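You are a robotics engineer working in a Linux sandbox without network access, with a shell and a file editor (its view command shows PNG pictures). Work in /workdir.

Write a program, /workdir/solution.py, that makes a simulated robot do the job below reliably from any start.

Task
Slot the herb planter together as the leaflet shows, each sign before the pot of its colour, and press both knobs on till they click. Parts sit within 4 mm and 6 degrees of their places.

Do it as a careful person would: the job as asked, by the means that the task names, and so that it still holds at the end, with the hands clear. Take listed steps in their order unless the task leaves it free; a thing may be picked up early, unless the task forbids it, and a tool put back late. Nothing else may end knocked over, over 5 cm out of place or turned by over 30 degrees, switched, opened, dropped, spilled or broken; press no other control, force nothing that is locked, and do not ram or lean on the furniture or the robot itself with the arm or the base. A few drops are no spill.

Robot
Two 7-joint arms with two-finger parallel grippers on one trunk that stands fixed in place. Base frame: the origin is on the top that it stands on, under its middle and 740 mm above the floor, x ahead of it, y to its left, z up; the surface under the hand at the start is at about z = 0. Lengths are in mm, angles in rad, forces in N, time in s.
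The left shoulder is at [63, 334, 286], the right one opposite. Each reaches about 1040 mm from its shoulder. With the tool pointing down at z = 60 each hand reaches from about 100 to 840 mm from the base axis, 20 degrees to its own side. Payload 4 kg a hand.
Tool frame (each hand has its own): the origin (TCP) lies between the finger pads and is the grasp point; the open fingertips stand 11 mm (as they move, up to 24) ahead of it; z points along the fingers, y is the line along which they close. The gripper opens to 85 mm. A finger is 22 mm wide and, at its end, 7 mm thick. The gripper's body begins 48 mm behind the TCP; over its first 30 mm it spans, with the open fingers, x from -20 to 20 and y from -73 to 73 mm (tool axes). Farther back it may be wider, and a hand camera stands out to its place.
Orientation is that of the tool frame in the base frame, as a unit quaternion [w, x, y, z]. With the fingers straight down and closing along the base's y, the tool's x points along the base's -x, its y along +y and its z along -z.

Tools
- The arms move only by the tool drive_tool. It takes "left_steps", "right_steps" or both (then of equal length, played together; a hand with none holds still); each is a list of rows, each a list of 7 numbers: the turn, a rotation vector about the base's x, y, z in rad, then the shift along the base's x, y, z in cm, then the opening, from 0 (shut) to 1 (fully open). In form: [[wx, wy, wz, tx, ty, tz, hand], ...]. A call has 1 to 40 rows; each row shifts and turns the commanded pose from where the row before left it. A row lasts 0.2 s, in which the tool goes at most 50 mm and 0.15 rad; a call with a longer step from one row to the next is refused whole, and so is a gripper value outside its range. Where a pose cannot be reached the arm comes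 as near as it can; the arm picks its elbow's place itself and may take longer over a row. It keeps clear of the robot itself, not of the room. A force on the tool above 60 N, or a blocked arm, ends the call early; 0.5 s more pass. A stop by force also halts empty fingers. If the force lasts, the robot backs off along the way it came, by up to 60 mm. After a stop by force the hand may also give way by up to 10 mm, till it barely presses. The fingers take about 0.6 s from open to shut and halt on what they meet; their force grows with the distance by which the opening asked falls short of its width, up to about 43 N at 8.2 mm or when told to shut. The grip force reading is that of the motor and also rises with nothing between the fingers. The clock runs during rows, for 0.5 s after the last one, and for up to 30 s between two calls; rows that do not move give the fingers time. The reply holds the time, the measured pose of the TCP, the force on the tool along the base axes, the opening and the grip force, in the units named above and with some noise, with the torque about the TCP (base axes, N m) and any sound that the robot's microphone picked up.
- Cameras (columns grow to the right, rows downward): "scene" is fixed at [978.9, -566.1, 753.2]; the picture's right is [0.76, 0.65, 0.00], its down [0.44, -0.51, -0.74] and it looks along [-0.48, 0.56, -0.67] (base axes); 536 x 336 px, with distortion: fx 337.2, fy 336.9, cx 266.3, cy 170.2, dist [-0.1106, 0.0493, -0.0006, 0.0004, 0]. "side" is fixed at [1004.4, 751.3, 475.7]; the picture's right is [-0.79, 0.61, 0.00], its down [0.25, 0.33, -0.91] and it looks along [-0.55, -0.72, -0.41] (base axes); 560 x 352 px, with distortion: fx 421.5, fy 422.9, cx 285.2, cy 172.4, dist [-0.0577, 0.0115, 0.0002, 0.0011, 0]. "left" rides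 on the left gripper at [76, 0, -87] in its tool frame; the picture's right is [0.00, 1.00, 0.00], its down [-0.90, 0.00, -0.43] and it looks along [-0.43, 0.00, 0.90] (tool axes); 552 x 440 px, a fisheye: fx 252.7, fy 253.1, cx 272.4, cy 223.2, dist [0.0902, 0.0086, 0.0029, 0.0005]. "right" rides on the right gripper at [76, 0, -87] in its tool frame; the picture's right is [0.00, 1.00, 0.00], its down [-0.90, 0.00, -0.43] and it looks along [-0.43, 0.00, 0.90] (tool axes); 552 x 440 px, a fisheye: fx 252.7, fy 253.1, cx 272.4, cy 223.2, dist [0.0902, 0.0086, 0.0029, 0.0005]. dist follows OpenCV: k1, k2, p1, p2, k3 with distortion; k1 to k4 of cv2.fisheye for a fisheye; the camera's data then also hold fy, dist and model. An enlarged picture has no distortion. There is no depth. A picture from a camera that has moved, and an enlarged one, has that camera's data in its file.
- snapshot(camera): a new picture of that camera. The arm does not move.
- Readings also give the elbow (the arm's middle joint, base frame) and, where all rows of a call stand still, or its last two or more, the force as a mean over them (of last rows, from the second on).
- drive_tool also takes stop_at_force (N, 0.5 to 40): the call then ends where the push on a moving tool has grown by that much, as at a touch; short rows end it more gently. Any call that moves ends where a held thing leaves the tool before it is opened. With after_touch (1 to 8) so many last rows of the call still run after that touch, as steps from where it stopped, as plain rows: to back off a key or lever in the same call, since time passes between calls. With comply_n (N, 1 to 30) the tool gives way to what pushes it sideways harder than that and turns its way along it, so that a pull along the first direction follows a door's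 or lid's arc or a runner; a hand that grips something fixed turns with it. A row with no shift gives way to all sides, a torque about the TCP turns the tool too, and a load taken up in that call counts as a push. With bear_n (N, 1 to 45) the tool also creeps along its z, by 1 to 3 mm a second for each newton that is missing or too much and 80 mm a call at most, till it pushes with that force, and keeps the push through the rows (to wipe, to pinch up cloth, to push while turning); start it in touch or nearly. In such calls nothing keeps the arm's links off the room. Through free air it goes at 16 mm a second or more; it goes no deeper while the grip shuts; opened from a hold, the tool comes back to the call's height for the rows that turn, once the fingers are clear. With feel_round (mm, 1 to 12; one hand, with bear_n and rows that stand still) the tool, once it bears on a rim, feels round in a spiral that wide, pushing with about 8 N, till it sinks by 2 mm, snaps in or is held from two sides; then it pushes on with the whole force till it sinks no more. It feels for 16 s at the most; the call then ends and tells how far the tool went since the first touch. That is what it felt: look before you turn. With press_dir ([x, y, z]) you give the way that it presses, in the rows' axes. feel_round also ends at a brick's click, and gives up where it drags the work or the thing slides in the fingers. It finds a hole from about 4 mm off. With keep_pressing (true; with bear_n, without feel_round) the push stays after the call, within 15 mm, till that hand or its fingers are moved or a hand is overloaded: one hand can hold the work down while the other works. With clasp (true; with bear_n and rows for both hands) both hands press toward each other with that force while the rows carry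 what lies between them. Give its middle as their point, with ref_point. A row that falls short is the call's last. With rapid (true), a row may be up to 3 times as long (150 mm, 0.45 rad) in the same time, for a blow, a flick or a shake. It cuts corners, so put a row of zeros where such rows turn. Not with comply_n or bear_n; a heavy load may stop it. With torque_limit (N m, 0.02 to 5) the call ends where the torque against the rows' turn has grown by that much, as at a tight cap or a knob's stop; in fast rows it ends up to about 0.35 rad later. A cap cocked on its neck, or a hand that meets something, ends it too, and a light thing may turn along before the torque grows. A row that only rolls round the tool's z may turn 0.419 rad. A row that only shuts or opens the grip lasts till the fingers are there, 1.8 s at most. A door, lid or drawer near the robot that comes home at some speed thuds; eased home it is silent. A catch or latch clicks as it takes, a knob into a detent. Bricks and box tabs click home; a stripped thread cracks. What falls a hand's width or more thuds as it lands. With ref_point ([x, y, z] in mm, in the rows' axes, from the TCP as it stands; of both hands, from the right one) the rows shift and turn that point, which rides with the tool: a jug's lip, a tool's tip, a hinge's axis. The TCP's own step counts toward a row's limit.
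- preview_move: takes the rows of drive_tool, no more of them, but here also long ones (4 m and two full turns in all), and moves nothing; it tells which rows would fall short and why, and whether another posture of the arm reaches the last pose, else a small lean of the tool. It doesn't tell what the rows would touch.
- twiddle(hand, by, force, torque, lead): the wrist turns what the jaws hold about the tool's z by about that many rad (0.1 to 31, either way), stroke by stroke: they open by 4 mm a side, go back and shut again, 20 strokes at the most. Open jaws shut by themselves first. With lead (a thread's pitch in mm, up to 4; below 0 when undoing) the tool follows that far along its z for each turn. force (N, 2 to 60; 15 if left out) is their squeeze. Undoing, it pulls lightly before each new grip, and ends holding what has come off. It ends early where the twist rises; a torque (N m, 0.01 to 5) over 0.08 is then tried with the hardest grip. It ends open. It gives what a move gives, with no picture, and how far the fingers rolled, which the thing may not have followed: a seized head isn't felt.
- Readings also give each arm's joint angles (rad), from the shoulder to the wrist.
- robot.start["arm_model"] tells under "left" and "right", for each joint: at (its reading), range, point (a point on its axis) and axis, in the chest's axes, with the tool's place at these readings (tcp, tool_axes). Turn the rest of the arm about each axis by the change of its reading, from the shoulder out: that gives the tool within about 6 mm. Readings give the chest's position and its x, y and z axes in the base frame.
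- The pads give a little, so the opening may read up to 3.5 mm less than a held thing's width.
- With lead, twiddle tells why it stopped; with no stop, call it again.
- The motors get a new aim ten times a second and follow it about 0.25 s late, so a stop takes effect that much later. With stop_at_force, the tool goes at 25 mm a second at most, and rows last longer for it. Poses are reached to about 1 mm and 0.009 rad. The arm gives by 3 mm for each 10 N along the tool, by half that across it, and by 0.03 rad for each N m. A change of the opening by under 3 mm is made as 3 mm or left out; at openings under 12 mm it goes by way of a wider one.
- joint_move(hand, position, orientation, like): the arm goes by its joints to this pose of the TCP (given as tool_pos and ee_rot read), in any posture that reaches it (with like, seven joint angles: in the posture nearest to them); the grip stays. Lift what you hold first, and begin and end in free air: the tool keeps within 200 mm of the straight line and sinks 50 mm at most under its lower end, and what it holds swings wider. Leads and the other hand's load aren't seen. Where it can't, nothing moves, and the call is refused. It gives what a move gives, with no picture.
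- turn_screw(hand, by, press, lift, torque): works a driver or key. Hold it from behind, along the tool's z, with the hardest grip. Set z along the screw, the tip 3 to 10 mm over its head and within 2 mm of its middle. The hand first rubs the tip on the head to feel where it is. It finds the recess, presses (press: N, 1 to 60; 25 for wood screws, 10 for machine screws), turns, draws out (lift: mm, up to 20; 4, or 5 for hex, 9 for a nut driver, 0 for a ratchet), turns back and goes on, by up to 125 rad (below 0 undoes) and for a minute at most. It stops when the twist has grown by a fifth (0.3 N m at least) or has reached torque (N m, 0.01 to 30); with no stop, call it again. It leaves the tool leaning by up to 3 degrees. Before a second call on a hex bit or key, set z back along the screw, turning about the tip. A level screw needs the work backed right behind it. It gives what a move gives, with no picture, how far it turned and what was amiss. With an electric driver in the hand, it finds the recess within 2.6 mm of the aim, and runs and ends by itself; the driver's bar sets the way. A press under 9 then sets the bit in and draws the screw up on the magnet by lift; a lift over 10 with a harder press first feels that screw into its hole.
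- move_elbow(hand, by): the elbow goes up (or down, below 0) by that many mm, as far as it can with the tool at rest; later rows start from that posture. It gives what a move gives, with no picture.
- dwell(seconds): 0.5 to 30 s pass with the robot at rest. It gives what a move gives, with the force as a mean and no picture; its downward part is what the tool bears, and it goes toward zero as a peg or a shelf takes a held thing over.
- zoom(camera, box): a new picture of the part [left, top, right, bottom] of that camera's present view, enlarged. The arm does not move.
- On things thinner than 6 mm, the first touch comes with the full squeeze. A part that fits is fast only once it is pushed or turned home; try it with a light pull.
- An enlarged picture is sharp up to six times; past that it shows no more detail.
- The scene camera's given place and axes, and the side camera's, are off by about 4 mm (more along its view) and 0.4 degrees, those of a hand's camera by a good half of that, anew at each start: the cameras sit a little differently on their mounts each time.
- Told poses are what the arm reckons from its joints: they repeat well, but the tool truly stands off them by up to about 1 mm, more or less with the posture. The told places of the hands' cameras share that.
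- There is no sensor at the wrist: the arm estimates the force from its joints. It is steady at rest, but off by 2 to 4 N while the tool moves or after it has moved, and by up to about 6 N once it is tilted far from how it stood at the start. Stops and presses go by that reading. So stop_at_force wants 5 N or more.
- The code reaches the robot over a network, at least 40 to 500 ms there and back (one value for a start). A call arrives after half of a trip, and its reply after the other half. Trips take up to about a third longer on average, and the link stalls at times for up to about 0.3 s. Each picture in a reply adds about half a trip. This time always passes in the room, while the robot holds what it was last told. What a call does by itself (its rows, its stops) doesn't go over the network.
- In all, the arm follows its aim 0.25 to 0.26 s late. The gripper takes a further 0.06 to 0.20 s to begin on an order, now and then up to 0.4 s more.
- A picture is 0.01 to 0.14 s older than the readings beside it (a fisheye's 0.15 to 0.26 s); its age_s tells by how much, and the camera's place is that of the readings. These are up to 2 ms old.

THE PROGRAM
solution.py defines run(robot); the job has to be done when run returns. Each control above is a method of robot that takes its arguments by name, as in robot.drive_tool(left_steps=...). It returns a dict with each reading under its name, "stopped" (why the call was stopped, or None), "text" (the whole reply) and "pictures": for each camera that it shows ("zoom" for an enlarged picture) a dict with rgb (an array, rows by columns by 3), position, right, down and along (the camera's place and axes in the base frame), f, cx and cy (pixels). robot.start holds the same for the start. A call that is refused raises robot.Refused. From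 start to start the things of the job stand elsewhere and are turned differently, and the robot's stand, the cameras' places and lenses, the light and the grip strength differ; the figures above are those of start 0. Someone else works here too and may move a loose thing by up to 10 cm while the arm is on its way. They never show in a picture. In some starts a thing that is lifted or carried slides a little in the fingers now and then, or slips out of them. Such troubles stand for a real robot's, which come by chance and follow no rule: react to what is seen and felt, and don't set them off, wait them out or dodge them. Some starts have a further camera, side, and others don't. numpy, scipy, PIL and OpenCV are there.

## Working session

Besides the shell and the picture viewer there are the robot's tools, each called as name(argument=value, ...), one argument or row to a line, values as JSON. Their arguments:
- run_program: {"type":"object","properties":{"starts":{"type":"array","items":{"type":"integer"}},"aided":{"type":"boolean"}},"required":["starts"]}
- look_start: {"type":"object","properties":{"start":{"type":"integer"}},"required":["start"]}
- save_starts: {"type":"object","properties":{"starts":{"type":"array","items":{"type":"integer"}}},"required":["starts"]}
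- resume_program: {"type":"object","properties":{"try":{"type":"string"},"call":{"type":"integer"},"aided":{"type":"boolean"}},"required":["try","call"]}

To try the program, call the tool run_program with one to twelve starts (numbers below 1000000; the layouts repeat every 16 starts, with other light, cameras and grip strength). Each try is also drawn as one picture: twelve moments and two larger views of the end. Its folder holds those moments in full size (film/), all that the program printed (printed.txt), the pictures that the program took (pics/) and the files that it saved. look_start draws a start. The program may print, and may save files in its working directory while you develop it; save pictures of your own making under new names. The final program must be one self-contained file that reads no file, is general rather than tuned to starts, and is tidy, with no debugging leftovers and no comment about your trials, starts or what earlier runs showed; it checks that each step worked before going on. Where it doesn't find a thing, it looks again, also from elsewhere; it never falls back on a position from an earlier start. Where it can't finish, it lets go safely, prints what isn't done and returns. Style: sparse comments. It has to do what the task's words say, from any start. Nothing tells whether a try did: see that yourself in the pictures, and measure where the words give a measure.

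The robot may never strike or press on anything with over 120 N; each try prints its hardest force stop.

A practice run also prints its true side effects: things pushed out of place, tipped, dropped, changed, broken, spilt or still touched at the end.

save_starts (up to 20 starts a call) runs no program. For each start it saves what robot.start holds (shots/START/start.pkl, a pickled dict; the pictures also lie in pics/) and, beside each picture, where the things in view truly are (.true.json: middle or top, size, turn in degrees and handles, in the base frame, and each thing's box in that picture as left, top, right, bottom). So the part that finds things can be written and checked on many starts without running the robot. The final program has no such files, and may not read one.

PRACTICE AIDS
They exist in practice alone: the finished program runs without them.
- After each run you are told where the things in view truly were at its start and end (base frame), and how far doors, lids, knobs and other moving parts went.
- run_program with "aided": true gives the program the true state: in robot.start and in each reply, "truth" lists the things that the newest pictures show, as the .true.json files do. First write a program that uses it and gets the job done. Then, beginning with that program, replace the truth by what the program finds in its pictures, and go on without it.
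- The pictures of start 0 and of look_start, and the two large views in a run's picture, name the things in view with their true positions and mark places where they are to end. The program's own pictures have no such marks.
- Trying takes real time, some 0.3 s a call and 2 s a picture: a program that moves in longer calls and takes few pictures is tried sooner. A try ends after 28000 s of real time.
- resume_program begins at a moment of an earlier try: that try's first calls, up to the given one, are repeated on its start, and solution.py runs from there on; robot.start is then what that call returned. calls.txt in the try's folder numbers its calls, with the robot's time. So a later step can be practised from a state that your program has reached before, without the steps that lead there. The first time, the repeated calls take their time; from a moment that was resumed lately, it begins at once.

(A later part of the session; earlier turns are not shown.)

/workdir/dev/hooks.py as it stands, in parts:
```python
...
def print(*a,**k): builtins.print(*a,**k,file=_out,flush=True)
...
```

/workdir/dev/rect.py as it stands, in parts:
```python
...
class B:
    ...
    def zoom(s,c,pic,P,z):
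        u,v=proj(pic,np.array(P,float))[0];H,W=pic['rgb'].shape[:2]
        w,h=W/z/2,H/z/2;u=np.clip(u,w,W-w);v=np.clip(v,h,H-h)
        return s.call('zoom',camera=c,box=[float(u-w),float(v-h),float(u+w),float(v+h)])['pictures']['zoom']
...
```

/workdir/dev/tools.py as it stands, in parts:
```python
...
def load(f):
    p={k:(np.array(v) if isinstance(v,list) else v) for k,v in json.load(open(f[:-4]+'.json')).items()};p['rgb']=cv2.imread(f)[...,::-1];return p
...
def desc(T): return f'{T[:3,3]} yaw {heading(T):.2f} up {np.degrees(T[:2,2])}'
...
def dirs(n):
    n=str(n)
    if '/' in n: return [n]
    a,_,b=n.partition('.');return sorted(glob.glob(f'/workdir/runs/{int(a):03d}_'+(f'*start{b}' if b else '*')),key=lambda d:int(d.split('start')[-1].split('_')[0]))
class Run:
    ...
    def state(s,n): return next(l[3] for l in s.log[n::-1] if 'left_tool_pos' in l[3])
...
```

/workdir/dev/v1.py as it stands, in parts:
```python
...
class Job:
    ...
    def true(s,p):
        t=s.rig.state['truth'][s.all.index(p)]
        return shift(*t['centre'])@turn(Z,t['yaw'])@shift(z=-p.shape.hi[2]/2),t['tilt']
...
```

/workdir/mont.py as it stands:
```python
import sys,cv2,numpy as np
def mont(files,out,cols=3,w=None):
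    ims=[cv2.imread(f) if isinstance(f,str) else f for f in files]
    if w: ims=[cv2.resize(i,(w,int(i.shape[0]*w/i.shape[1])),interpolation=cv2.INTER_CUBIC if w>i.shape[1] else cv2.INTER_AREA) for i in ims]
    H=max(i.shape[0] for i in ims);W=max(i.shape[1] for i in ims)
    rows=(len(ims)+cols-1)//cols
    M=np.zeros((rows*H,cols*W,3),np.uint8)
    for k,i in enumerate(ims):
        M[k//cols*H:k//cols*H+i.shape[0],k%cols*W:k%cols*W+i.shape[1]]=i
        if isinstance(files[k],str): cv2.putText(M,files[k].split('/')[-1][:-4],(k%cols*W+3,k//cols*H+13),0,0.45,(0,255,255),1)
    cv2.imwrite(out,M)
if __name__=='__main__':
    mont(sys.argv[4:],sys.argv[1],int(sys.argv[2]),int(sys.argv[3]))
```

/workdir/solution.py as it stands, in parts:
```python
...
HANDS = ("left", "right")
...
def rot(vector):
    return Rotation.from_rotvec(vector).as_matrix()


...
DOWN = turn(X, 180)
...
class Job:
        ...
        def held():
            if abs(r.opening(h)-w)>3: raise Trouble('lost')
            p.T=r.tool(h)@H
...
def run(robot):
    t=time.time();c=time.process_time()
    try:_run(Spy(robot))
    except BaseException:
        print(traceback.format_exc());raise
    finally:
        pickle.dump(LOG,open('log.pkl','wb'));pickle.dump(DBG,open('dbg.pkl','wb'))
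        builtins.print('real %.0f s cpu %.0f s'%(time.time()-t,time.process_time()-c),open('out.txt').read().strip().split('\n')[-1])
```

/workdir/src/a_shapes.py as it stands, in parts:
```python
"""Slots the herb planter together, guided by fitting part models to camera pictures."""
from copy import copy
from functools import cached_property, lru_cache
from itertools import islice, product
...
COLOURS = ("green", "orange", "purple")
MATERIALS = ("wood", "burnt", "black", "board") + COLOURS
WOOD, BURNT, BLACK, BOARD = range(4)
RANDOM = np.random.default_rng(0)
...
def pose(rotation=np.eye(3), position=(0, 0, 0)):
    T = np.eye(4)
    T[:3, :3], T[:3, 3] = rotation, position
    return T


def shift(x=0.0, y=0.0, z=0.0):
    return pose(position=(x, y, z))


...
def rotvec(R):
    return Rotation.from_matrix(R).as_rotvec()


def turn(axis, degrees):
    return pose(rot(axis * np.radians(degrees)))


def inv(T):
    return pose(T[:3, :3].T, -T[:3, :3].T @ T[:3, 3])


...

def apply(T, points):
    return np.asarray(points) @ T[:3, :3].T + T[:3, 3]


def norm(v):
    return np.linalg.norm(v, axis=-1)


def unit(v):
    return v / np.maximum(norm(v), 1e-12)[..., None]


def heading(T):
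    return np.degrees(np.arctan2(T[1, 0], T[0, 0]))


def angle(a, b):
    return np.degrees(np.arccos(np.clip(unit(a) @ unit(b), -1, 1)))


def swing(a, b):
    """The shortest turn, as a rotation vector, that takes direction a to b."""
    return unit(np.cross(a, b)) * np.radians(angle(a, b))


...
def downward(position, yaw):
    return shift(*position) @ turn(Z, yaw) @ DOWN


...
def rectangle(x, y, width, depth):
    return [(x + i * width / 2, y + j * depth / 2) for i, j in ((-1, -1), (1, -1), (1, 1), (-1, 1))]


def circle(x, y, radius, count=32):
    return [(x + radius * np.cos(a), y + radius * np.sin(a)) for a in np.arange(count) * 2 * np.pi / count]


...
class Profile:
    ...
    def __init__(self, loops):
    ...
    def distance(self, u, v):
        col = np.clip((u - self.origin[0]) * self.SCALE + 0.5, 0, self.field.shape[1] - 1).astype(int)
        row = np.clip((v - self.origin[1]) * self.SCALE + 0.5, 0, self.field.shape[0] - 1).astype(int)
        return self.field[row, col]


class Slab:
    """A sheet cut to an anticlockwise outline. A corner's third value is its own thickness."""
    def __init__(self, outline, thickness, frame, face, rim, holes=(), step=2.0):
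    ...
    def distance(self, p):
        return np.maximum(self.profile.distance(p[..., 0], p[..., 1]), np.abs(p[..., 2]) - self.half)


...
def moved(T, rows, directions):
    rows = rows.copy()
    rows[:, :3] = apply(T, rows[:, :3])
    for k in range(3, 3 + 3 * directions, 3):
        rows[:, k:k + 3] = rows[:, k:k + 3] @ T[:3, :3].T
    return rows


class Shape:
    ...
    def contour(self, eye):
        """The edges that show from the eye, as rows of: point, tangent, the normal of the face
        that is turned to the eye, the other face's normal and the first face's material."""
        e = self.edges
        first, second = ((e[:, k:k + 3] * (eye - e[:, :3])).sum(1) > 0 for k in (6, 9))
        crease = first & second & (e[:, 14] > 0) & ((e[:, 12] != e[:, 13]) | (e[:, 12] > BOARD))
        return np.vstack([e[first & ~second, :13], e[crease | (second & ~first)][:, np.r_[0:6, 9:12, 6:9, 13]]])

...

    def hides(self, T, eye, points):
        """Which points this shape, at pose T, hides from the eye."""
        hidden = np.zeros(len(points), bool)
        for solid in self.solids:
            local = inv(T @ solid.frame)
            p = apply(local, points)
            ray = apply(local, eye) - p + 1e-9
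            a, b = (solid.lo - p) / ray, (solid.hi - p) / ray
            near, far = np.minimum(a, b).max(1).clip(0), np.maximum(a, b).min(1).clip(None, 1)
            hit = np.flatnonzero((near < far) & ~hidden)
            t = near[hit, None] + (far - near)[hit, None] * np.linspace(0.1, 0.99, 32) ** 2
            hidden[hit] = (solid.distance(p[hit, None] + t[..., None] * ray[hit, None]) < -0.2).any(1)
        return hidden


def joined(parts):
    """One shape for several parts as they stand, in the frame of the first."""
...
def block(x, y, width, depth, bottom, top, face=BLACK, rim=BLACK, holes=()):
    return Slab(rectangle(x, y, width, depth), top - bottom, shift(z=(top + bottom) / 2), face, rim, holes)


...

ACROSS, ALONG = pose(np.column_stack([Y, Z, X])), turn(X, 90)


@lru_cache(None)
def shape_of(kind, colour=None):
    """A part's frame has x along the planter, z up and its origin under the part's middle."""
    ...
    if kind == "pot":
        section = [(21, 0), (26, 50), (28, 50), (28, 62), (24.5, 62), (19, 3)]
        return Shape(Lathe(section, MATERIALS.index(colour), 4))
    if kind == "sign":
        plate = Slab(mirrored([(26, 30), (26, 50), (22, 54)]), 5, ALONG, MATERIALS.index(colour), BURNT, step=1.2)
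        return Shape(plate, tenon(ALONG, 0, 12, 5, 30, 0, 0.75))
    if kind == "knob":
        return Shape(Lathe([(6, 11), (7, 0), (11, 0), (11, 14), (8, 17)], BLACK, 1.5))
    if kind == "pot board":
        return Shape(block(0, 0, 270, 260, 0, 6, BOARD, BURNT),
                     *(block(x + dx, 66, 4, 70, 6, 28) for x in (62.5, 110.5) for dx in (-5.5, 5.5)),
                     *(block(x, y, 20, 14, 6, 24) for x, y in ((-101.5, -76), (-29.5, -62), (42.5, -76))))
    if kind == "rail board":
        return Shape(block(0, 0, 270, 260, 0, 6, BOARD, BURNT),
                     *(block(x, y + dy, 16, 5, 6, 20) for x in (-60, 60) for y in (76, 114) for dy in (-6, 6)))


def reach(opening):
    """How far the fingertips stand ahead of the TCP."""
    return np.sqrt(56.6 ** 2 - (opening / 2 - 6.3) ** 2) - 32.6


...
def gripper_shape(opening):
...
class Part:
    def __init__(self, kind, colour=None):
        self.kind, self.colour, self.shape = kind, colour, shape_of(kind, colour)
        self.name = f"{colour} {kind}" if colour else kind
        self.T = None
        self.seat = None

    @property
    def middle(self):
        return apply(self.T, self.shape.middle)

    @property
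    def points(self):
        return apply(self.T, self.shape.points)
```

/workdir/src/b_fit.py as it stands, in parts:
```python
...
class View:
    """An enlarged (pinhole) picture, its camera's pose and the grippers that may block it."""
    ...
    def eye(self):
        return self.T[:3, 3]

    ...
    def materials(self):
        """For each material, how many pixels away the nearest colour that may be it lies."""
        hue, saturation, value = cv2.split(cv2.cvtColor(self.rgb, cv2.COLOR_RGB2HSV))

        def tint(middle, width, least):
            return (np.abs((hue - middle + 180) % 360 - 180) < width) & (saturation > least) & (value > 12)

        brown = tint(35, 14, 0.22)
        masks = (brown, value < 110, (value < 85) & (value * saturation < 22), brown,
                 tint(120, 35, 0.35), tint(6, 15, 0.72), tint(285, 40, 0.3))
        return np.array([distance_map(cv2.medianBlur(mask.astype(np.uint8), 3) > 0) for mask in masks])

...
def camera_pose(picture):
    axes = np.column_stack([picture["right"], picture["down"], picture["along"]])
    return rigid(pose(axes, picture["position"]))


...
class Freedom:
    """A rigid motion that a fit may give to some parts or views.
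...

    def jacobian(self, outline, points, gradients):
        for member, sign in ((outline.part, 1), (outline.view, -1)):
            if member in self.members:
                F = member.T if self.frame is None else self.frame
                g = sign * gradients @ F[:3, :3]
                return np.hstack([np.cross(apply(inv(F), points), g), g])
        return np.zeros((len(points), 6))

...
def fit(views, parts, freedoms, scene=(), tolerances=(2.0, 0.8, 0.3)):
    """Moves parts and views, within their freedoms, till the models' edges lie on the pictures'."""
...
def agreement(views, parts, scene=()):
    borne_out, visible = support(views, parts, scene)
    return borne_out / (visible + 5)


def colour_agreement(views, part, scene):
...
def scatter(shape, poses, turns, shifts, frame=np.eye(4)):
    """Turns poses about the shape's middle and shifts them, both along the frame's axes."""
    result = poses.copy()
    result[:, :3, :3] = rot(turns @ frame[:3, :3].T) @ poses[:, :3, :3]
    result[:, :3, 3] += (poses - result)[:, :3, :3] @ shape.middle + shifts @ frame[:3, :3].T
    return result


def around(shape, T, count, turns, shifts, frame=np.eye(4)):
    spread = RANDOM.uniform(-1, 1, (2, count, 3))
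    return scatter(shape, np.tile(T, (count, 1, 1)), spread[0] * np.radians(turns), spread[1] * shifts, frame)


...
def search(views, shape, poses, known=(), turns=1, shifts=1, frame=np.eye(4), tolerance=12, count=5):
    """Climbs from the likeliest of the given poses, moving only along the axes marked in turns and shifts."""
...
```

View /tmp/a.png

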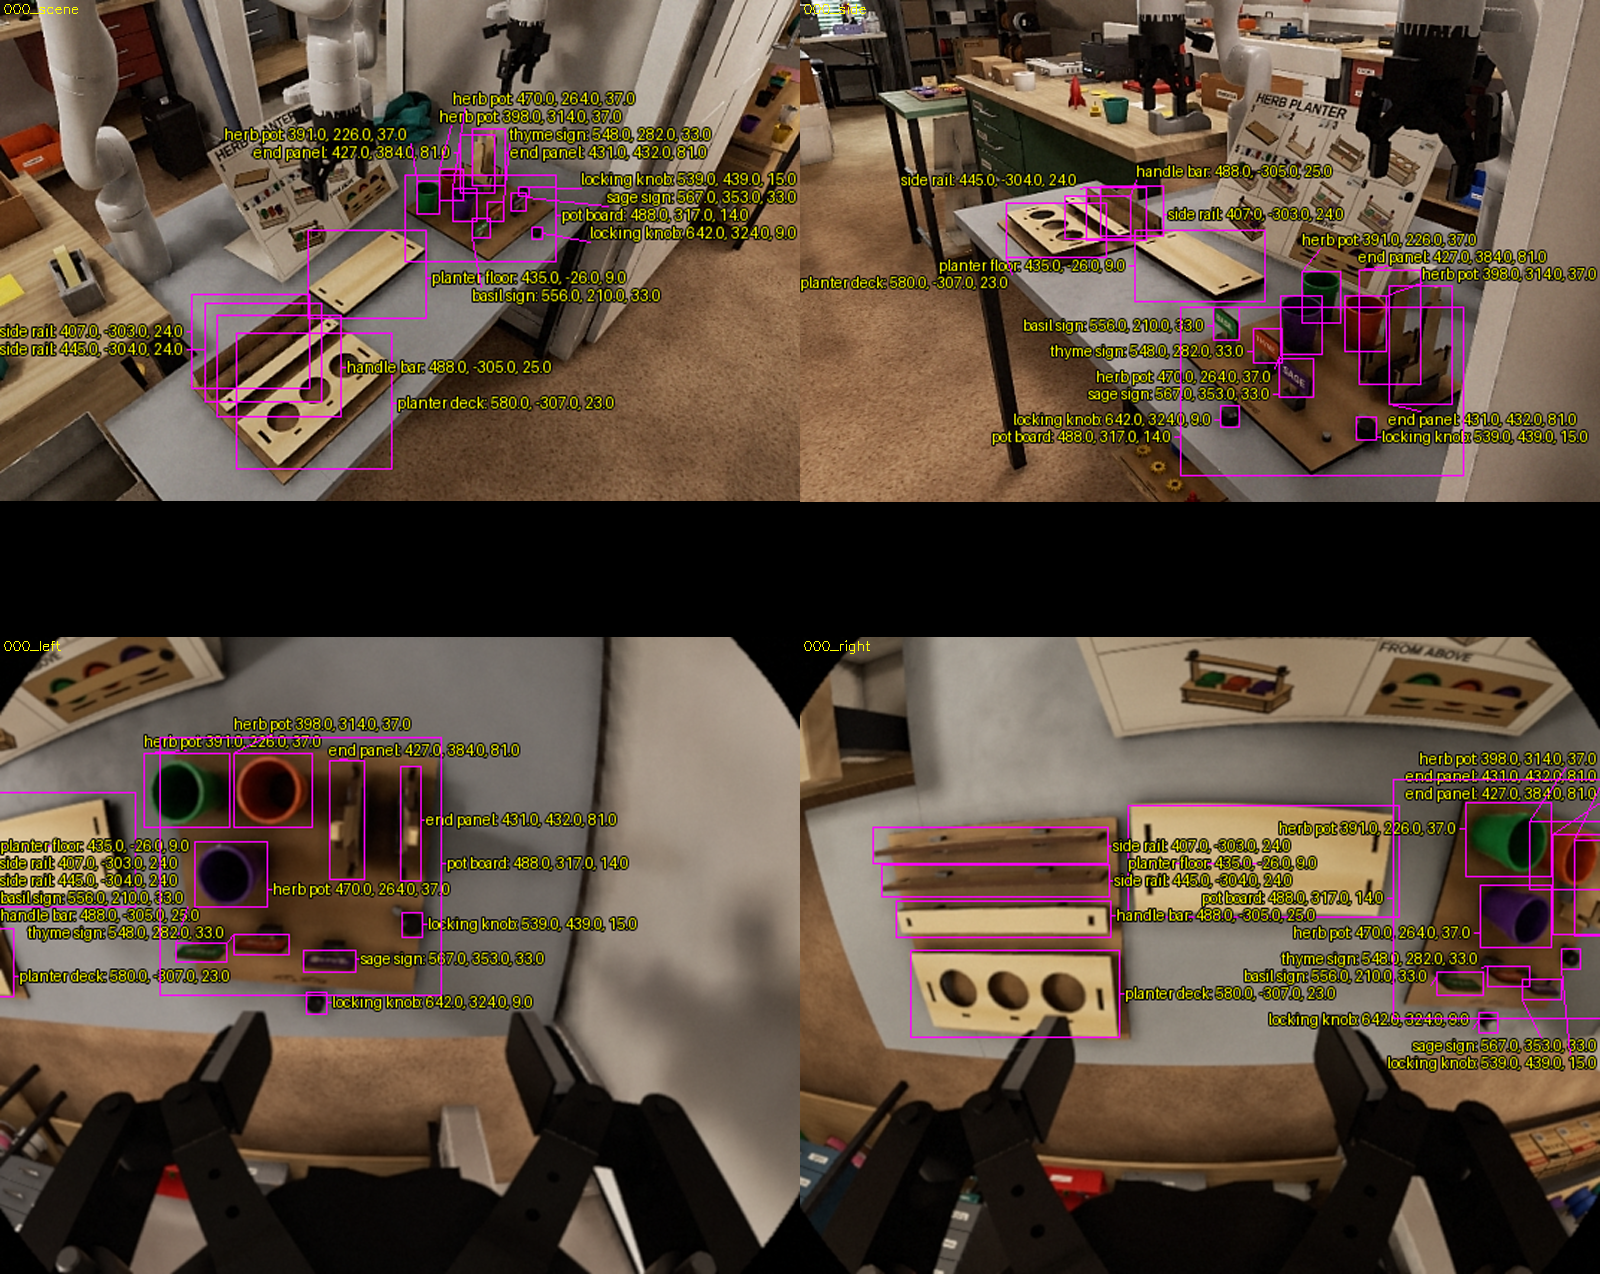

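```bash
cd /workdir && python3 - <<'EOF'
import re
s=open('src/a_shapes.py').read()
s=s.replace('''MATERIALS = ("wood", "burnt", "black", "board") + COLOURS
WOOD, BURNT, BLACK, BOARD = range(4)''','''MATERIALS = ("wood", "burnt", "black", "board", "pale") + COLOURS
WOOD, BURNT, BLACK, BOARD, PALE = range(5)''')
s=s.replace('(e[:, 12] > BOARD)','(e[:, 12] > PALE)')
a=s.index('    if kind == "pot board":');b=s.index('def reach(')
s=s[:a]+'''    if kind == "leaflet":
        return Shape(Slab(rectangle(0, 148.5, 420, 297), 2, turn(X, 63), PALE, PALE, step=3.5))
    board = block(0, 0, 270, 260, 0, 6, BOARD, BURNT)
    if kind == "pot board":
        return Shape(board, *(block(x + dx, 66, 4, 70, 6, 28) for x in (62.5, 110.5) for dx in (-5.5, 5.5)),
                     *(block(x, y, 20, 14, 6, 24) for x, y in ((-101.5, -76), (-29.5, -62), (42.5, -76))),
                     *(Slab(circle(107, y, 5.5, 16), 7, shift(z=9.5), PALE, PALE) for y in (-28, -84)))
    return Shape(board, *(block(x, y + dy, 16, 4, 6, 20) for x in (-60, 60) for y in (76, 114) for dy in (-5.5, 5.5)),
                 *(block(x, -59.5, 8, 80, 6, 20) for x in (-95, 95)), *(block(x, 33, 8, 20, 6, 20) for x in (-75, 75)))


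'''+s[b:]
s=s.replace('''def apply(T, points):
    return np.asarray(points) @ T[:3, :3].T + T[:3, 3]
''','''def apply(T, points):
    return np.asarray(points) @ T[:3, :3].T + T[:3, 3]


def apply_each(poses, points):
    return points @ poses[:, :3, :3].transpose(0, 2, 1) + poses[:, None, :3, 3]
''')
s=s.replace('''    def hides(self, T, eye, points):''','''    def gap(self, T, U):
        """How far the shape at one pose stands out from itself at another."""
        return np.abs(self.distance(apply(inv(U) @ T, self.hull))).max()

    def hides(self, T, eye, points):''')
s=s.replace('''    def __init__(self, kind, colour=None):
        self.kind, self.colour, self.shape = kind, colour, shape_of(kind, colour)
        self.name = f"{colour} {kind}" if colour else kind
        self.T = None
        self.seat = None
''','''    def __init__(self, kind, colour=None, seat=(0, 0, 0), stored=(0, 0, 0)):
        self.kind, self.colour, self.shape = kind, colour, shape_of(kind, colour)
        self.name = f"{colour} {kind}" if colour else kind
        self.seat, self.stored = shift(*seat), shift(*stored)
        self.T = None
''')
open('src/a_shapes.py','w').write(s)
s=open('src/b_fit.py').read()
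s=s.replace("(value * saturation < 22), brown,\n","(value * saturation < 22), brown, value > 60,\n")
open('src/b_fit.py','w').write(s)
EOF
python3 -c "import numpy,cv2,scipy,sys;print(numpy.__version__,cv2.__version__,scipy.__version__,sys.version)"
cat > /tmp/k.py <<'EOF'
exec(open('/workdir/dev/tools.py').read())
for s in range(16):
    f=sorted(glob.glob(f'/workdir/shots/{s}/**/*.true.json',recursive=True));T={}
    t=json.load(open(f[0]))
    t=t if isinstance(t,list) else t.get('things',t)
    al=[]
    for g in f:
        t=json.load(open(g));t=t if isinstance(t,list) else t['things']
        if len(t)>len(al):al=t
    b=[x for x in al if x['name']=='pot board'][0];B=shift(*b['centre'])@turn(Z,b['yaw'])
    st=pickle.load(open(f'/workdir/shots/{s}/start.pkl','rb'))
    print(s,[(apply(inv(B),x['centre'])[:2].round().tolist(),x.get('tilt')) for x in al if 'knob' in x['name']],np.round(st['left_tool_pos']),np.round(st['right_tool_pos']),st['left_elbow'][1:],st['right_elbow'][1:],'side' in st['pictures'])
EOF
python3 /tmp/k.py
```

```text
2.3.5 4.12.0 1.16.1 3.13.15 (main, Aug  5 2026, 12:25:43) [GCC 15.3.0]
0 [([18.0, -153.0], 0), ([125.0, -42.0], 0)] [482. 418. 291.] [450. -93. 275.] [220.0, 649.0] [-302.0, 668.9] True
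1 [([65.0, -142.0], 17), ([102.0, -67.0], 0)] [492. 389. 285.] [452. -85. 318.] [209.0, 647.0] [-284.0, 674.9] TrueTraceback (most recent call last):
  File "/tmp/k.py", line 10, in <module>
    b=[x for x in al if x['name']=='pot board'][0];B=shift(*b['centre'])@turn(Z,b['yaw'])
      ~~~~~~~~~~~~~~~~~~~~~~~~~~~~~~~~~~~~~~~~~^^^
IndexError: list index out of range
```

```bash
cd /workdir && sed -i "s/        if len(t)>len(al):al=t/        al+=[x for x in t if x['centre'] not in [y['centre'] for y in al]]/; s/b=\[x for x in al if x\['name'\]=='pot board'\]\[0\];B=shift(\*b\['centre'\])@turn(Z,b\['yaw'\])/b=[x for x in al if x['name']=='sage sign'][0];B=shift(*b['centre'])@turn(Z,b['yaw'])@shift(-42.5,76)/" /tmp/k.py && python3 /tmp/k.py
```

```text
0 [([19.0, -153.0], 0), ([126.0, -42.0], 0)] [482. 418. 291.] [450. -93. 275.] [220.0, 649.0] [-302.0, 668.9] True
1 [([65.0, -141.0], 17), ([102.0, -67.0], 0)] [492. 389. 285.] [452. -85. 318.] [209.0, 647.0] [-284.0, 674.9] True
2 [([66.0, -26.0], 0), ([127.0, -105.0], 0)] [447. 310. 351.] [373. -50. 297.] [502.1, 643.9] [-269.0, 689.0] True
3 [([136.0, -141.0], 0), ([145.0, 121.0], 18)] [449. 306. 349.] [458. -26. 250.] [456.0, 670.9] [-231.0, 652.9] True
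4 [([100.0, -124.0], 0), ([109.0, -27.0], 0)] [520. 403. 301.] [ 499. -335.  244.] [296.0, 669.1] [-445.9, 655.9] True
5 [([146.0, 75.0], 18), ([30.0, -141.0], 18)] [437. 323. 352.] [457. -49. 269.] [400.8, 693.9] [-258.0, 661.0] True
6 [([1.0, -138.0], 21), ([115.0, -10.0], 0)] [449. 305. 260.] [374. -48. 300.] [513.1, 629.1] [-266.0, 688.8] True
7 [([127.0, -104.0], 0), ([154.0, 42.0], 0)] [446. 311. 282.] [374. -36. 345.] [484.2, 655.0] [-254.9, 690.2] True
8 [([64.0, -127.0], 0), ([-103.0, -142.0], 17)] [457. 397. 330.] [376. -21. 312.] [314.0, 693.8] [-244.0, 684.9] True
9 [([96.0, -40.0], 0), ([156.0, -2.0], 0)] [467. 277. 333.] [ 444. -119.  247.] [415.9, 677.0] [-313.8, 672.1] True
10 [([146.0, 63.0], 17), ([118.0, -108.0], 0)] [459. 411. 303.] [377. -10. 309.] [310.9, 691.0] [-236.1, 682.0] True
11 [([142.0, -91.0], 25), ([123.0, -152.0], 0)] [454. 386. 345.] [373. -51. 334.] [253.0, 685.0] [-271.3, 691.9] True
12 [([121.0, -96.0], 0), ([61.0, -16.0], 0)] [466. 419. 351.] [375. -26. 283.] [286.0, 686.0] [-244.9, 682.9] True
13 [([111.0, -59.0], 0), ([136.0, -146.0], 0)] [501. 442. 315.] [455. -63. 261.] [262.0, 657.9] [-270.0, 661.9] True
14 [([138.0, -127.0], 26), ([76.0, -30.0], 0)] [510. 365. 279.] [370. -61. 321.] [273.8, 671.0] [-278.9, 693.0] True
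15 [([70.0, -102.0], 0), ([131.0, -104.0], 0)] [461. 287. 298.] [449. -98. 260.] [459.0, 659.8] [-304.2, 668.2] True
```

```bash
cd /workdir && cat > src/c_rig.py <<'EOF'
# ---------------------------------------------------------------- the robot

UPPER_ARM, FOREARM, WRIST = 421, 314, 310


class Trouble(Exception):
    """A step did not work out."""


def other(hand):
    return HANDS[hand == "left"]


def unwrapped(yaw, near):
    return (yaw - near + np.pi) % (2 * np.pi) - np.pi + near


def yaw_of(T):
    return np.arctan2(T[..., 1, 0] + T[..., 0, 1], T[..., 0, 0] - T[..., 1, 1])


def lean_of(T):
    return swing(-Z, T[:3, 2])


def lens_pixels(lens, points):
    """Where points, given in a camera's own axes, fall in its plain picture."""
    k, radius = lens.get("dist", np.zeros(4)), norm(points[:, :2])
    theta = np.arctan2(radius, points[:, 2])
    t = theta.clip(0, 1.3) if lens.get("model") == "fisheye" else np.tan(theta.clip(0, 0.9))
    flat = unit(points[:, :2]) * (t * (1 + k[0] * t ** 2 + k[1] * t ** 4))[:, None]
    return flat * (lens["f"], lens.get("fy", lens["f"])) + (lens["cx"], lens["cy"])


class Rig:
    def __init__(self, robot):
        self.robot, self.state, self.sounds = robot, robot.start, []
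        self.lenses = robot.start["pictures"]
        self.fixed = [name for name in self.lenses if name not in HANDS]
        self.mount = {name: np.eye(4) for name in self.lenses}
        self.bracket = {hand: inv(self.tool(hand)) @ camera_pose(self.lenses[hand]) for hand in HANDS}
        self.aim = {hand: self.tool(hand) for hand in HANDS}
        self.jaws = {hand: min(85.0, self.opening(hand)) for hand in HANDS}
        chest = pose(np.transpose(robot.start["chest axes"]), robot.start["chest position"])
        self.shoulder = {hand: apply(chest, robot.start["arm_model"][hand]["point"][1]) for hand in HANDS}

    def call(self, control, **arguments):
        try:
            self.state = getattr(self.robot, control)(**arguments)
        except self.robot.Refused as refusal:
            raise Trouble(f"{control} was refused: {refusal}") from refusal
        self.sounds.append(str(self.state.get("heard")))

    def tool(self, hand):
        w, *xyz = self.state[f"{hand}_ee_rot"]
        return pose(Rotation.from_quat([*xyz, w]).as_matrix(), self.state[f"{hand}_tool_pos"])

    def opening(self, hand):
        return self.state[f"{hand}_opening"]

    def force(self, hand):
        return np.array(self.state[f"{hand}_wrist_force"])

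    def joints(self, hand):
        return self.state[f"{hand}_joint angles"]

    def arm(self, hand, T):
        """The distance, bearing and elevation of the wrist from the shoulder, for tool poses."""
        line = T[..., :3, 3] - WRIST * T[..., :3, 2] - self.shoulder[hand]
        return norm(line), np.arctan2(line[..., 1], line[..., 0]), np.arcsin(unit(line)[..., 2])

    def effort(self, hand, T):
        """How awkward tool poses are for an arm; infinite for those that it should not try."""
        span, bearing, rise = self.arm(hand, T)
        rise = rise - np.arccos(np.clip((span ** 2 + FOREARM ** 2 - UPPER_ARM ** 2) / (2 * span * FOREARM), -1, 1))
        forearm = np.stack([np.cos(bearing) * np.cos(rise), np.sin(bearing) * np.cos(rise), np.sin(rise)], -1)
        bend, lean = (np.arccos(np.clip((T[..., :3, 2] * way).sum(-1), -1, 1)) for way in (forearm, -Z))
        twist = np.abs(unwrapped(yaw_of(T) - bearing, 0))
        strain = np.maximum(span - 690, 0) / 45 + np.maximum(0.25 - bend, 0) * 4 + (twist / 2.6) ** 4
        possible = (span > 270) & (span < 728) & (bend < 1.95) & (twist < 2.6) & (lean < 1.3)
        return np.where(possible, 1.5 * lean + strain, np.inf)

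    def path(self, hand, goals, speed):
        """Row by row poses through the goals, easing in and out and turning the way the wrist allows."""
        poses = [self.aim[hand]]
        twist = self.joints(hand)[6] * (-1 if hand == "left" else 1)
        yaw, lean = unwrapped(yaw_of(poses[0]), self.arm(hand, poses[0])[1] + twist), lean_of(poses[0])
        for goal in goals:
            start = poses[-1][:3, 3]
            new_yaw, new_lean = unwrapped(yaw_of(goal), self.arm(hand, goal)[1]), lean_of(goal)
            rows = max(norm(goal[:3, 3] - start) / (0.2 * speed), (abs(new_yaw - yaw) + norm(new_lean - lean)) / 0.145)
            pace = np.r_[0.3, 0.7, np.ones(max(0, int(np.ceil(rows - 2)))), 0.7, 0.3] if rows > 0.3 else np.ones(1)
            for s in np.cumsum(pace) / pace.sum():
                R = rot(lean + s * (new_lean - lean)) @ rot(Z * (yaw + s * (new_yaw - yaw)))
                poses.append(pose(R, start + s * (goal[:3, 3] - start)) @ DOWN)
            yaw, lean = new_yaw, new_lean
        return poses[1:]

    def steps(self, hand, poses):
        rows = [np.r_[rotvec(b[:3, :3] @ a[:3, :3].T), (b - a)[:3, 3] / 10, self.jaws[hand] / 85]
                for a, b in zip([self.aim[hand], *poses], poses)]
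        return {f"{hand}_steps": np.round(rows, 6).tolist()}

    def can_follow(self, hand, goals):
        poses = self.path(hand, goals, 1000)
        try:
            reply = self.robot.preview_move(**self.steps(hand, poses[::-(len(poses) // 40 + 1)][::-1]))
        except self.robot.Refused:
            return False
        return "fall short" not in reply["text"]

    def drive(self, hand, poses, **options):
        """Plays the poses; tells whether all were played."""
        for first in range(0, len(poses), 40):
            chunk = poses[first:first + 40]
            self.call("drive_tool", **self.steps(hand, chunk), **options)
            aim, here = chunk[-1], self.tool(hand)
            twist, offset = rotvec(here[:3, :3] @ aim[:3, :3].T), (here - aim)[:3, 3]
            if self.state["stopped"] or norm(twist) > 0.1 or norm(offset) > 25:
                aim = here
            elif norm(self.force(hand)) < 6 and not np.allclose(aim, self.aim[hand], atol=0.1):
                share = 1.0 if norm(offset) > 3 else 0.2
                aim = pose(rot(share * twist) @ aim[:3, :3], aim[:3, 3] + share * offset)
            self.aim[hand] = aim
            if self.state["stopped"]:
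                return False
        return True

    def move(self, hand, *goals, speed=200):
        for route in (goals, goals[-1:], goals[-1:]):
            if not self.drive(hand, self.path(hand, route, speed) + [route[-1]]):
                raise Trouble(f"the {hand} hand was stopped: {self.state['stopped']}")
            miss = inv(route[-1]) @ self.tool(hand)
            if norm(miss[:3, 3]) < 3 and norm(rotvec(miss[:3, :3])) < 0.04:
                return
        raise Trouble(f"the {hand} hand did not get where it was sent")

    def creep(self, hand, goal, force, speed=25):
        """Moves till the goal or a touch; tells whether the way was free."""
        return self.drive(hand, self.path(hand, [goal], speed), stop_at_force=force)

    def grip(self, hand, opening):
        self.jaws[hand] = float(np.clip(opening, 0, 85))
        self.drive(hand, [self.aim[hand]] * 2)

    def view(self, camera, points, margin):
        """An enlarged picture of the points, or None if they are out of the camera's sight."""
        lens = self.lenses[camera]
        told = self.tool(camera) @ self.bracket[camera] if camera in HANDS else camera_pose(lens)
        local = apply(inv(told @ self.mount[camera]), np.atleast_2d(points))
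        pixels, pad = lens_pixels(lens, local), (margin * lens["f"] / norm(local))[:, None]
        size = np.array(lens["rgb"].shape[1::-1])
        lo, hi = (pixels - pad).min(0).clip(0, size), (pixels + pad).max(0).clip(0, size)
        if (hi - lo).min() < 4:
            return None
        aspect = np.ones(2) if camera in HANDS else size / size[0]
        half = np.minimum(aspect * max(((hi - lo) / aspect).max(), size[0] / 7), size) / 2
        centre = ((lo + hi) / 2).clip(half, size - half)
        try:
            reply = self.robot.zoom(camera=camera, box=np.r_[centre - half, centre + half].round(1).tolist())
        except self.robot.Refused:
            return None
        grippers = [(gripper_shape(round(self.opening(hand))), self.tool(hand)) for hand in HANDS]
        return View(camera, reply["pictures"]["zoom"], self.mount[camera], grippers)

    def views(self, cameras, points, margin=12):
        return [v for v in (self.view(camera, points, margin) for camera in cameras) if v]


EOF
cat > src/d_plan.py <<'EOF'
# ---------------------------------------------------------------- room to move, and ways to hold

ROUND = ("pot", "knob")
ROOM_LO, ROOM_HI = np.array([60, -590]), np.array([860, 590])
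MARGINS = (1, 4, 8, 14)
SPARE_OPENINGS = (16, 10, 7)

# The place, the line of closing, the width there, the most and the least that the fingertips
# reach past the place, and how much worse than the best pinch it is.
PINCHES = {
    "panel": [((0, 0, 118), X, 6, 26, 0, 0), ((0, 0, 112), Y, 28, 14, 1.5, 1.5), ((0, 0, 68), Y, 28, 12, 1.5, 1.2),
              ((0, -36, 25), X, 6, 10, 0, 1.5), ((0, 36, 25), X, 6, 10, 0, 1.5)],
    "rail": [((x, 0, 20), Y, 6, 11, 0, abs(x) / 50) for x in (0, -30, 30, -80, 80)]
            + [((x, 0, 18), Z, 36, 8, 1.5, 1 + abs(x) / 100) for x in (0, -25, 25, -50, 50, -85, 85)],
    "deck": [((x, 6, 3), X, 19, 12, 1.5, 0) for x in (-34, 34)]
            + [((0, y, 3), Z, 6, 8, 0, 1.5) for y in (-43, 43)],
    "bar": [((x, 0, 4.5), Y, 26, 11, 2, abs(x) / 50) for x in (0, -40, 40, -80, 80)]
           + [((x, 0, 4.5), Z, 9, 8, 0, 1 + abs(x) / 100) for x in (0, -50, 50)],
    "pot": [((0, 0, 56), X, 56, 10, 3, 0), ((0, 0, 20), X, 47, 12, 0, 2), ((26, 0, 56), X, 4, 7, 3, 2)],
    "sign": [((0, 0, 41), X, 52, 7, 1, 0), ((0, 0, 42), Y, 5, 8, 0, 2), ((0, 0, 13), X, 12, 6, 1, 0.5)],
    "knob": [((0, 0, 8), X, 22, 6, 1, 0)],
}

# How far a part that is already threaded may be left to sink by its own weight.
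FREE_FALL = {"panel": 2, "rail": 5, "deck": 10, "pot": 12, "sign": 15, "bar": 5, "knob": 4}


def symmetries(part):
    about = shift(*part.shape.middle.round(1))
    if part.kind in ROUND:
        return np.array([turn(Z, a) for a in range(0, 360, 15)])
    axes = {"bar": (X, Y, Z), "deck": (Y,)}.get(part.kind, (Z,))
    return np.array([np.eye(4)] + [about @ turn(axis, 180) @ inv(about) for axis in axes])


def resting_turns(kind):
    """The ways in which a part can lie on a flat top, the upright one first."""
    others = {"panel": [(Y, 90)], "rail": [(X, 90)], "bar": [(X, 90)], "sign": [(X, 90)], "deck": [],
              "pot": [(X, 82), (X, 180)], "knob": [(X, 90), (X, 180)]}[kind]
    return np.array([np.eye(4)] + [turn(*way) for way in others])


class Grip:
    """A way to pinch a part: tool poses in the part's frame, from the deepest to the shallowest."""

    def __init__(self, tool, width, slack, dislike):
        self.tool, self.width, self.dislike = tool, width, dislike
        self.back = np.linspace(0, slack, 16)

    @cached_property
    def tools(self):
        return np.array([self.tool @ shift(z=-back) for back in self.back])


@lru_cache(None)
def grips_of(kind):
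    grips = []
    spins, flips = (range(0, 360, 15), (0,)) if kind in ROUND else ((0,), (0, 180))
    for (place, line, width, most, least, dislike), spin in product(PINCHES[kind], spins):
        inward = -Y if line[2] else -Z
        start = turn(Z, spin) @ pose(np.column_stack([np.cross(line, inward), line, inward]), place)
        for lean, flip in product([-8, 8, *range(0, 360, 15)], flips):
            tool = start @ turn(Y, lean) @ turn(Z, flip) @ shift(z=most - reach(width))
            grips.append(Grip(tool, width, most - least, dislike))
    return grips


@lru_cache(64)
def gripper_body(*openings):
    """Points on the gripper at these openings, and which of the margins each has to keep."""
    points = np.vstack([gripper_shape(opening).points for opening in openings])
    points = points[np.unique((points / 2).round(), axis=0, return_index=True)[1]]
    return points, (points[:, 2] < -20).astype(int) + (points[:, 2] < -80)


class Relief:
    """The heights of a cloud of points, widened by each of the margins."""

    def __init__(self, points, lo=ROOM_LO, hi=ROOM_HI, ground=0.0, margins=MARGINS):
        self.lo, self.size = lo, hi - lo
        points = points[((points[:, :2] > lo) & (points[:, :2] < hi)).all(1)]
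        top, maps = np.full(self.size, ground, np.float32), []
        np.maximum.at(top, self.cells(points), points[:, 2].astype(np.float32))
        for margin, step in zip(margins, np.diff((0, *margins))):
            top = cv2.dilate(top, cv2.getStructuringElement(cv2.MORPH_ELLIPSE, (2 * step + 1,) * 2))
            maps.append(top + 0.4 * margin)
        self.maps = np.array(maps)

    def cells(self, points):
        cell = (points[..., :2] - self.lo).astype(int).clip(0, self.size - 1)
        return cell[..., 0], cell[..., 1]

    def overlap(self, poses, points, margin):
        """For each pose of a body, how far it would have to rise to be clear."""
        points = apply_each(poses, points)
        return (self.maps[(margin, *self.cells(points))] - points[..., 2]).max(1)

    def bare_spot(self, near, radius):
        """The place nearest to a point that has most bare table round it, up to the radius."""
        room = cv2.distanceTransform((self.maps[1] < 4).astype(np.uint8), cv2.DIST_L2, 3)
        spots = np.array(list(product(range(380, 650, 10), range(-450, 451, 10), (0,))))
        return spots[np.argmax(np.minimum(room[self.cells(spots)], radius) - 0.05 * norm(spots - near))]


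def overlap_ahead(cloud, tool, openings):
    """For each opening, how far short of a pose a gripper that comes along its fingers has to stop."""
    ahead = Relief(apply(inv(tool @ DOWN), cloud), np.array([-70, -95]), np.array([110, 95]), -999, MARGINS[:3])
    return np.array([ahead.overlap(DOWN[None], *gripper_body(opening))[0] for opening in openings])


class Planner:
    """Weighs up ways to take one part and to seat it, among the other things as they stand."""

    def __init__(self, rig, part, things, seat):
        self.rig, self.part = rig, part
        others = np.vstack([thing.points for thing in things if thing is not part])
        self.cloud, self.relief = np.vstack([others, part.points]), Relief(others)
        self.seats, self.overlaps = seat @ symmetries(part), {}
        self.taking = lru_cache(None)(self.taking)

    def taking(self, grip):
        """For each depth of a grip, the cost of taking the part so and the opening to come with."""
        tools = self.part.T @ grip.tools
        openings = np.array([grip.width + spare for spare in SPARE_OPENINGS])
        clear = grip.back >= overlap_ahead(self.cloud, tools[0], openings)[:, None]
        clear &= np.abs(apply(tools[0], gripper_shape(85).hull)[:, 1]).max() < ROOM_HI[1]
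        for row, opening in zip(clear, openings):
            row[row] = self.relief.overlap(tools[row], *gripper_body(grip.width, opening)) <= 0
        widest = clear.argmax(0)
        return np.where(clear.any(0), 0.2 * widest + np.linspace(0, 0.5, len(tools)), np.inf), openings[widest]

    def release_height(self, tools, width):
        """How far above its seat a part has to be let go, for each tool pose."""
        key = (tools[0].round(2) + 0).tobytes(), len(tools), width
        if key not in self.overlaps:
            self.overlaps[key] = self.relief.overlap(tools, *gripper_body(width, width + SPARE_OPENINGS[-1])).clip(0)
        return self.overlaps[key]

    def releasing(self, tools, width):
        height = self.release_height(tools, width) / FREE_FALL[self.part.kind]
        return np.where(height <= 1, 0.3 * height, np.inf)

    def options(self, hands, take=True, seat=True, count=10):
        """The cheapest grips that serve to take the part, to seat it or both.

        Each is: cost, hand, tool pose in the part's frame, width, opening to come with, tool pose at the seat.
        """
        grips, found = grips_of(self.part.kind), {}
        tools = np.array([grip.tool for grip in grips])
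        costs = np.array([grip.dislike for grip in grips]) + np.array(
            [(self.rig.effort(hand, self.seats[:, None] @ tools) if seat else np.zeros((1, 1)))
             + (self.rig.effort(hand, shift(z=40) @ self.part.T @ tools) if take else 0) for hand in hands])
        for h, s, g in np.column_stack(np.unravel_index(costs.argsort(None), costs.shape)):
            if np.isinf(costs[h, s, g]) or sum(option[0] <= costs[h, s, g] for option in found.values()) >= count:
                break
            grip, at_seat = grips[g], self.seats[s] @ grips[g].tools
            cost, openings = np.linspace(0, 0.5, len(at_seat)), [grip.width + SPARE_OPENINGS[0]] * len(at_seat)
            release = self.releasing(at_seat, grip.width) if seat else 0
            if take and np.isfinite(release).any():
                cost, openings = self.taking(grip)
            k = np.argmin(cost + release)
            total = costs[h, s, g] + (cost + release)[k]
            if total < found.get((h, g), [np.inf])[0]:
                found[h, g] = Option(total, hands[h], grip.tools[k], grip.width, openings[k], at_seat[k])
        return sorted(found.values(), key=lambda option: option.cost)[:count]


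EOF
```

```text
(no output)
```

```bash
cd /workdir && python3 - <<'EOF'
s=open('src/a_shapes.py').read()
s=s.replace("from copy import copy\n","from collections import namedtuple\nfrom copy import copy\n")
open('src/a_shapes.py','w').write(s)
s=open('src/c_rig.py').read()
s=s.replace("1.5 * lean + strain","lean + lean ** 2 + strain")
open('src/c_rig.py','w').write(s)
s=open('src/d_plan.py').read()
s=s.replace('''

def symmetries(part):''','''
# The tool's pose is in the part's frame; the opening is the one to come with.
Grasp = namedtuple("Grasp", "cost hand tool width opening")


def symmetries(part):''')
s=s.replace('''def resting_turns(kind):''','''def most_like(part, T, reference):
    """Of the poses that look the same as T, the nearest to a reference."""
    D = inv(T) @ reference
    if part.kind in ROUND:
        return T @ pose(rot(Z * np.arctan2(D[1, 0] - D[0, 1], D[0, 0] + D[1, 1])))
    return T @ max(symmetries(part), key=lambda S: np.trace(S[:3, :3].T @ D[:3, :3]))


def resting_turns(kind):''')
a=s.index('    def options(')
s=s[:a]+'''    def grasps(self, hands, take=True, seat=True, count=8):
        """The cheapest grasps that serve to take the part, to seat it, or both."""
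        grips, found = grips_of(self.part.kind), {}
        tools = np.array([grip.tool for grip in grips])
        bounds = np.array([grip.dislike for grip in grips]) + np.array(
            [(self.rig.effort(hand, HOVER @ self.seats[:, None] @ tools) if seat else np.zeros((1, 1)))
             + (self.rig.effort(hand, HOVER @ self.part.T @ tools) if take else 0) for hand in hands])
        enough = np.inf
        for h, s, g in np.column_stack(np.unravel_index(bounds.argsort(None), bounds.shape)):
            if bounds[h, s, g] >= enough:
                break
            grip = grips[g]
            cost, openings = SHALLOWNESS, np.full(len(SHALLOWNESS), grip.width + SPARE_OPENINGS[0])
            release = self.releasing(self.seats[s] @ grip.tools, grip.width) if seat else 0
            if take and np.isfinite(release).any():
                cost, openings = self.taking(grip)
            cost = cost + release + bounds[h, s, g]
            k = cost.argmin()
            if cost[k] < found.get((h, g), [np.inf])[0]:
                found[h, g] = Grasp(cost[k], hands[h], grip.tools[k], grip.width, openings[k])
                if len(found) >= count:
                    enough = sorted(grasp.cost for grasp in found.values())[count - 1]
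        return sorted(found.values(), key=lambda grasp: grasp.cost)[:count]

    def seatings(self, grasp):
        """The ways round in which a held part can be seated, each as a grasp, the best first."""
        tools = symmetries(self.part) @ grasp.tool
        costs = self.rig.effort(grasp.hand, HOVER @ self.seats[0] @ tools)
        costs = costs + self.releasing(self.seats[0] @ tools, grasp.width)
        return [grasp._replace(tool=tools[k]) for k in costs.argsort() if np.isfinite(costs[k])]

    def gets_past(self, mover, holder):
        skin = moved(holder.tool, gripper_shape(holder.width).skin, 1)
        cloud = np.vstack([skin[:, :3] + 3 * skin[:, 3:6], self.part.shape.points])
        return overlap_ahead(cloud, mover.tool, [mover.opening])[0] <= 0

    def handovers(self, givers):
        """Pairs of grasps by which one hand can pass the part to the other, ready to be seated."""
        pairs = []
        for giver, taker in product(givers, self.grasps(HANDS, take=False, count=60)):
            half = np.radians(angle(giver.tool[:3, 2], taker.tool[:3, 2])) / 2
            if giver.hand != taker.hand and 0.6 < half < 1.1:
                pairs.append((giver.cost + taker.cost + half, giver, taker))
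        for _, giver, taker in sorted(pairs, key=lambda pair: pair[0])[:1500]:
            if self.gets_past(taker, giver) and self.gets_past(giver, taker):
                yield giver, taker

    def at_bare_spot(self, turns, near):
        shape = self.part.shape
        poses = turns.copy()
        poses[:, :3, 3] = self.relief.bare_spot(near, shape.radius + 70) - turns[:, :3, :3] @ shape.middle
        poses[:, 2, 3] += self.relief.overlap(poses, np.vstack([shape.hull, shape.points[::20]]), 1)
        return poses

    def meetings(self, giver, taker):
        """Poses of the part in the air at which both hands can hold it, the easiest first."""
        turns = np.array([pose(R) for R in Rotation.random(3000, RANDOM).as_matrix()])
        poses = self.at_bare_spot(turns, MIDDLE)
        costs = sum(self.rig.effort(grasp.hand, HOVER @ poses @ grasp.tool) for grasp in (giver, taker))
        for k in costs.argsort()[:np.isfinite(costs).sum()]:
            overlaps = [self.relief.overlap(poses[[k]] @ grasp.tool, gripper_body(85)[0], 3) for grasp in (giver, taker)]
            yield shift(z=np.max(overlaps, initial=0) + 35) @ poses[k]

    def set_downs(self, grasps):
        """Grasps with poses on bare table in which they can leave the part, the most upright first."""
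        for rest in resting_turns(self.part.kind):
            turns = np.array([turn(Z, yaw) @ rest @ S for yaw in range(0, 360, 30) for S in symmetries(self.part)])
            poses = self.at_bare_spot(turns, self.part.middle * (1, 1, 0))
            for grasp in grasps:
                costs = self.rig.effort(grasp.hand, poses @ grasp.tool)
                for k in costs.argsort()[:4]:
                    if costs[k] < 2.2 and self.relief.overlap(poses[[k]] @ grasp.tool, *gripper_body(grasp.width)) < 4:
                        yield grasp, poses[k]

    def ways_to_take(self, hands):
        """Grasps to take the part with: those that seat it directly, then those that need a new hold."""
        yield from self.grasps(hands)
        givers = self.grasps(hands, seat=False, count=500)
        yield from (giver for giver, _ in islice(self.handovers(givers), 4))
        yield from (giver for giver, _ in islice(self.set_downs(givers), 0, 40, 4))


'''
s=s.replace("np.linspace(0, slack, 16)","np.linspace(0, slack, len(SHALLOWNESS))").replace("np.linspace(0, 0.5, len(tools)), np.inf)","SHALLOWNESS, np.inf)")
s=s.replace("SPARE_OPENINGS = (16, 10, 7)\n","SPARE_OPENINGS = (16, 10, 7)\nSHALLOWNESS = np.linspace(0, 0.5, 16)\nMIDDLE, HOVER = np.array([500, 0, 0]), shift(z=80)\n")
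open('src/d_plan.py','w').write(s)
EOF
cat > src/e_bench.py <<'EOF'
# ---------------------------------------------------------------- where things are

LOOKOUTS = ((490, 330, 320), (580, 190, 290), (400, 430, 290))
FOUND = 0.4


def as_one(parts):
    whole = copy(parts[0])
    whole.shape = joined(parts)
    return whole


def move_along(parts, T):
    """Moves parts together, so that the first comes to the given pose."""
    motion = T @ inv(parts[0].T)
    for part in parts:
        part.T = motion @ part.T


class Bench:
    """Keeps track of the things on the table and moves the hands among them."""

    def __init__(self, robot):
        self.rig = Rig(robot)
        self.cameras = list(self.rig.lenses)
        self.floor, self.leaflet = Part("floor"), Part("leaflet")
        self.panels = [Part("panel", None, (x, 0, 7), (u, 66, 6)) for x, u in ((-110, 62.5), (110, 110.5))]
        rails = [Part("rail", None, (0, y, 24), (0, v, 6)) for y, v in ((41, 76), (-41, 114))]
        self.deck, bar = Part("deck", None, (0, 0, 60), (0, -59.5, 20)), Part("bar", None, (0, 0, 138), (0, 33, 20))
        pots = [Part("pot", colour, (x, 6, 18), (*place, 6))
                for colour, x, place in zip(COLOURS, (-68, 0, 68), ((-97.5, 90), (-9.5, 90), (-53.5, 14)))]
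        signs = [Part("sign", colour, (x, -31, 36), (*place, 6))
                 for colour, x, place in zip(COLOURS, (-68, 0, 68), SIGN_STANDS)]
        self.knobs = [Part("knob", None, (x, 0, 147)) for x in (-110, 110)]
        self.order = [*self.panels, *rails, self.deck, *pots, *signs, bar, *self.knobs]
        self.kits = [[Part("pot board"), *self.panels, *pots, *signs], [Part("rail board"), *rails, self.deck, bar]]
        self.things = [self.floor, self.leaflet, *(kit[0] for kit in self.kits), *self.order]
        self.built = [self.floor]
        self.held = self.grasp = None
        self.postures = {}

    def known(self, but=()):
        return [thing for thing in self.things if thing.T is not None and thing not in but]

    def relief(self, but):
        return Relief(np.vstack([np.zeros((1, 3))] + [thing.points for thing in self.known(but)]))

    def holds(self, hand):
        return self.held is not None and self.grasp.hand == hand

    def follow_hand(self):
        if self.held:
            self.held.T = self.rig.tool(self.grasp.hand) @ inv(self.grasp.tool)

    def look(self, points, margin=15, cameras=None):
        self.follow_hand()
        return self.rig.views(self.cameras if cameras is None else cameras, points, margin)

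    def route(self, hand, goal):
        """Waypoints that lead over whatever stands between the hand and the goal."""
        body = gripper_body(round(self.rig.opening(hand)), round(self.rig.jaws[hand]))[0][::5]
        if self.holds(hand):
            body = np.vstack([body, apply(inv(self.grasp.tool), self.held.shape.points[::3])])
        poses = np.array([self.rig.aim[hand], *self.rig.path(hand, [goal], 30)])
        heights = poses[:, 2, 3] + self.relief([self.held]).overlap(poses, body, 3) + 14
        top = heights.max()
        first, last = np.flatnonzero(heights > top - 25)[[0, -1]]

        def foot(slope):
            share = np.arange(len(slope)) / max(len(slope), 1)
            return ((slope - share * top) / (1 - share)).max() if len(slope) else top

        stops = [(0, foot(heights[:first])), (first, top), (last, top), (-1, foot(heights[:last:-1]))]
        if (heights <= poses[:, 2, 3]).all():
            return [goal]
        return [shift(z=max(0, height - poses[k, 2, 3])) @ poses[k] for k, height in stops] + [goal]

    def travel(self, hand, goal):
        self.rig.move(hand, *self.route(hand, goal), speed=120 if self.holds(hand) else 200)
        self.follow_hand()

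    def park(self, hand, lookout=LOOKOUTS[0]):
        rig = self.rig
        goal = downward(np.multiply(lookout, (1, 1 if hand == "left" else -1, 1)), 0)
        if norm(apply(rig.tool(hand), 100 * X) - apply(goal, 100 * X)) < 8:
            return
        self.travel(hand, goal)
        if not self.holds(hand):
            rig.grip(hand, 85)
            rig.relax(hand)

    def rating(self, views, part, scene):
        """From 0 to 1: how well the pictures bear a part's pose out, and it keeps out of other things."""
        core = apply(part.T, part.shape.skin[::5, :3] - 2 * part.shape.skin[::5, 3:6])
        near = [t for t in scene if norm(t.middle - part.middle) < t.shape.radius + part.shape.radius]
        clash = sum((t.shape.distance(apply(inv(t.T), core)) < 0).mean() for t in near) + (core[:, 2] < -1).mean()
        colour = colour_agreement(views, part, scene)
        return agreement(views, [part], scene) * min(1, 0.3 + colour) * max(0, 1 - 2 * clash)

    def choose(self, views, part, scene, poses, turns, shifts, frame=None):
        """Fits a part from each pose and keeps the best, favouring the first; gives its rating."""
        results = []
        for T in poses:
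            if all(part.shape.gap(T, done) > 1.2 for _, done in results):
                part.T, trial = T, [copy(view) for view in views]
                freedom = Freedom([part], turns, shifts, shift(*part.middle) if frame is None else frame)
                fit(trial, [part], [freedom, *self.leeway(trial, part)], scene, (1.5, 0.5))
                results.append((self.rating(trial, part, scene) - 0.03 * bool(results), part.T))
        note("    choose", part.name, np.array([r for r, _ in results]))  #dev
        rating, part.T = max(results, key=lambda result: result[0])
        return rating

    def leeway(self, views, part):
        """What is left of the cameras' errors; the nearer a camera is, the more it is trusted."""
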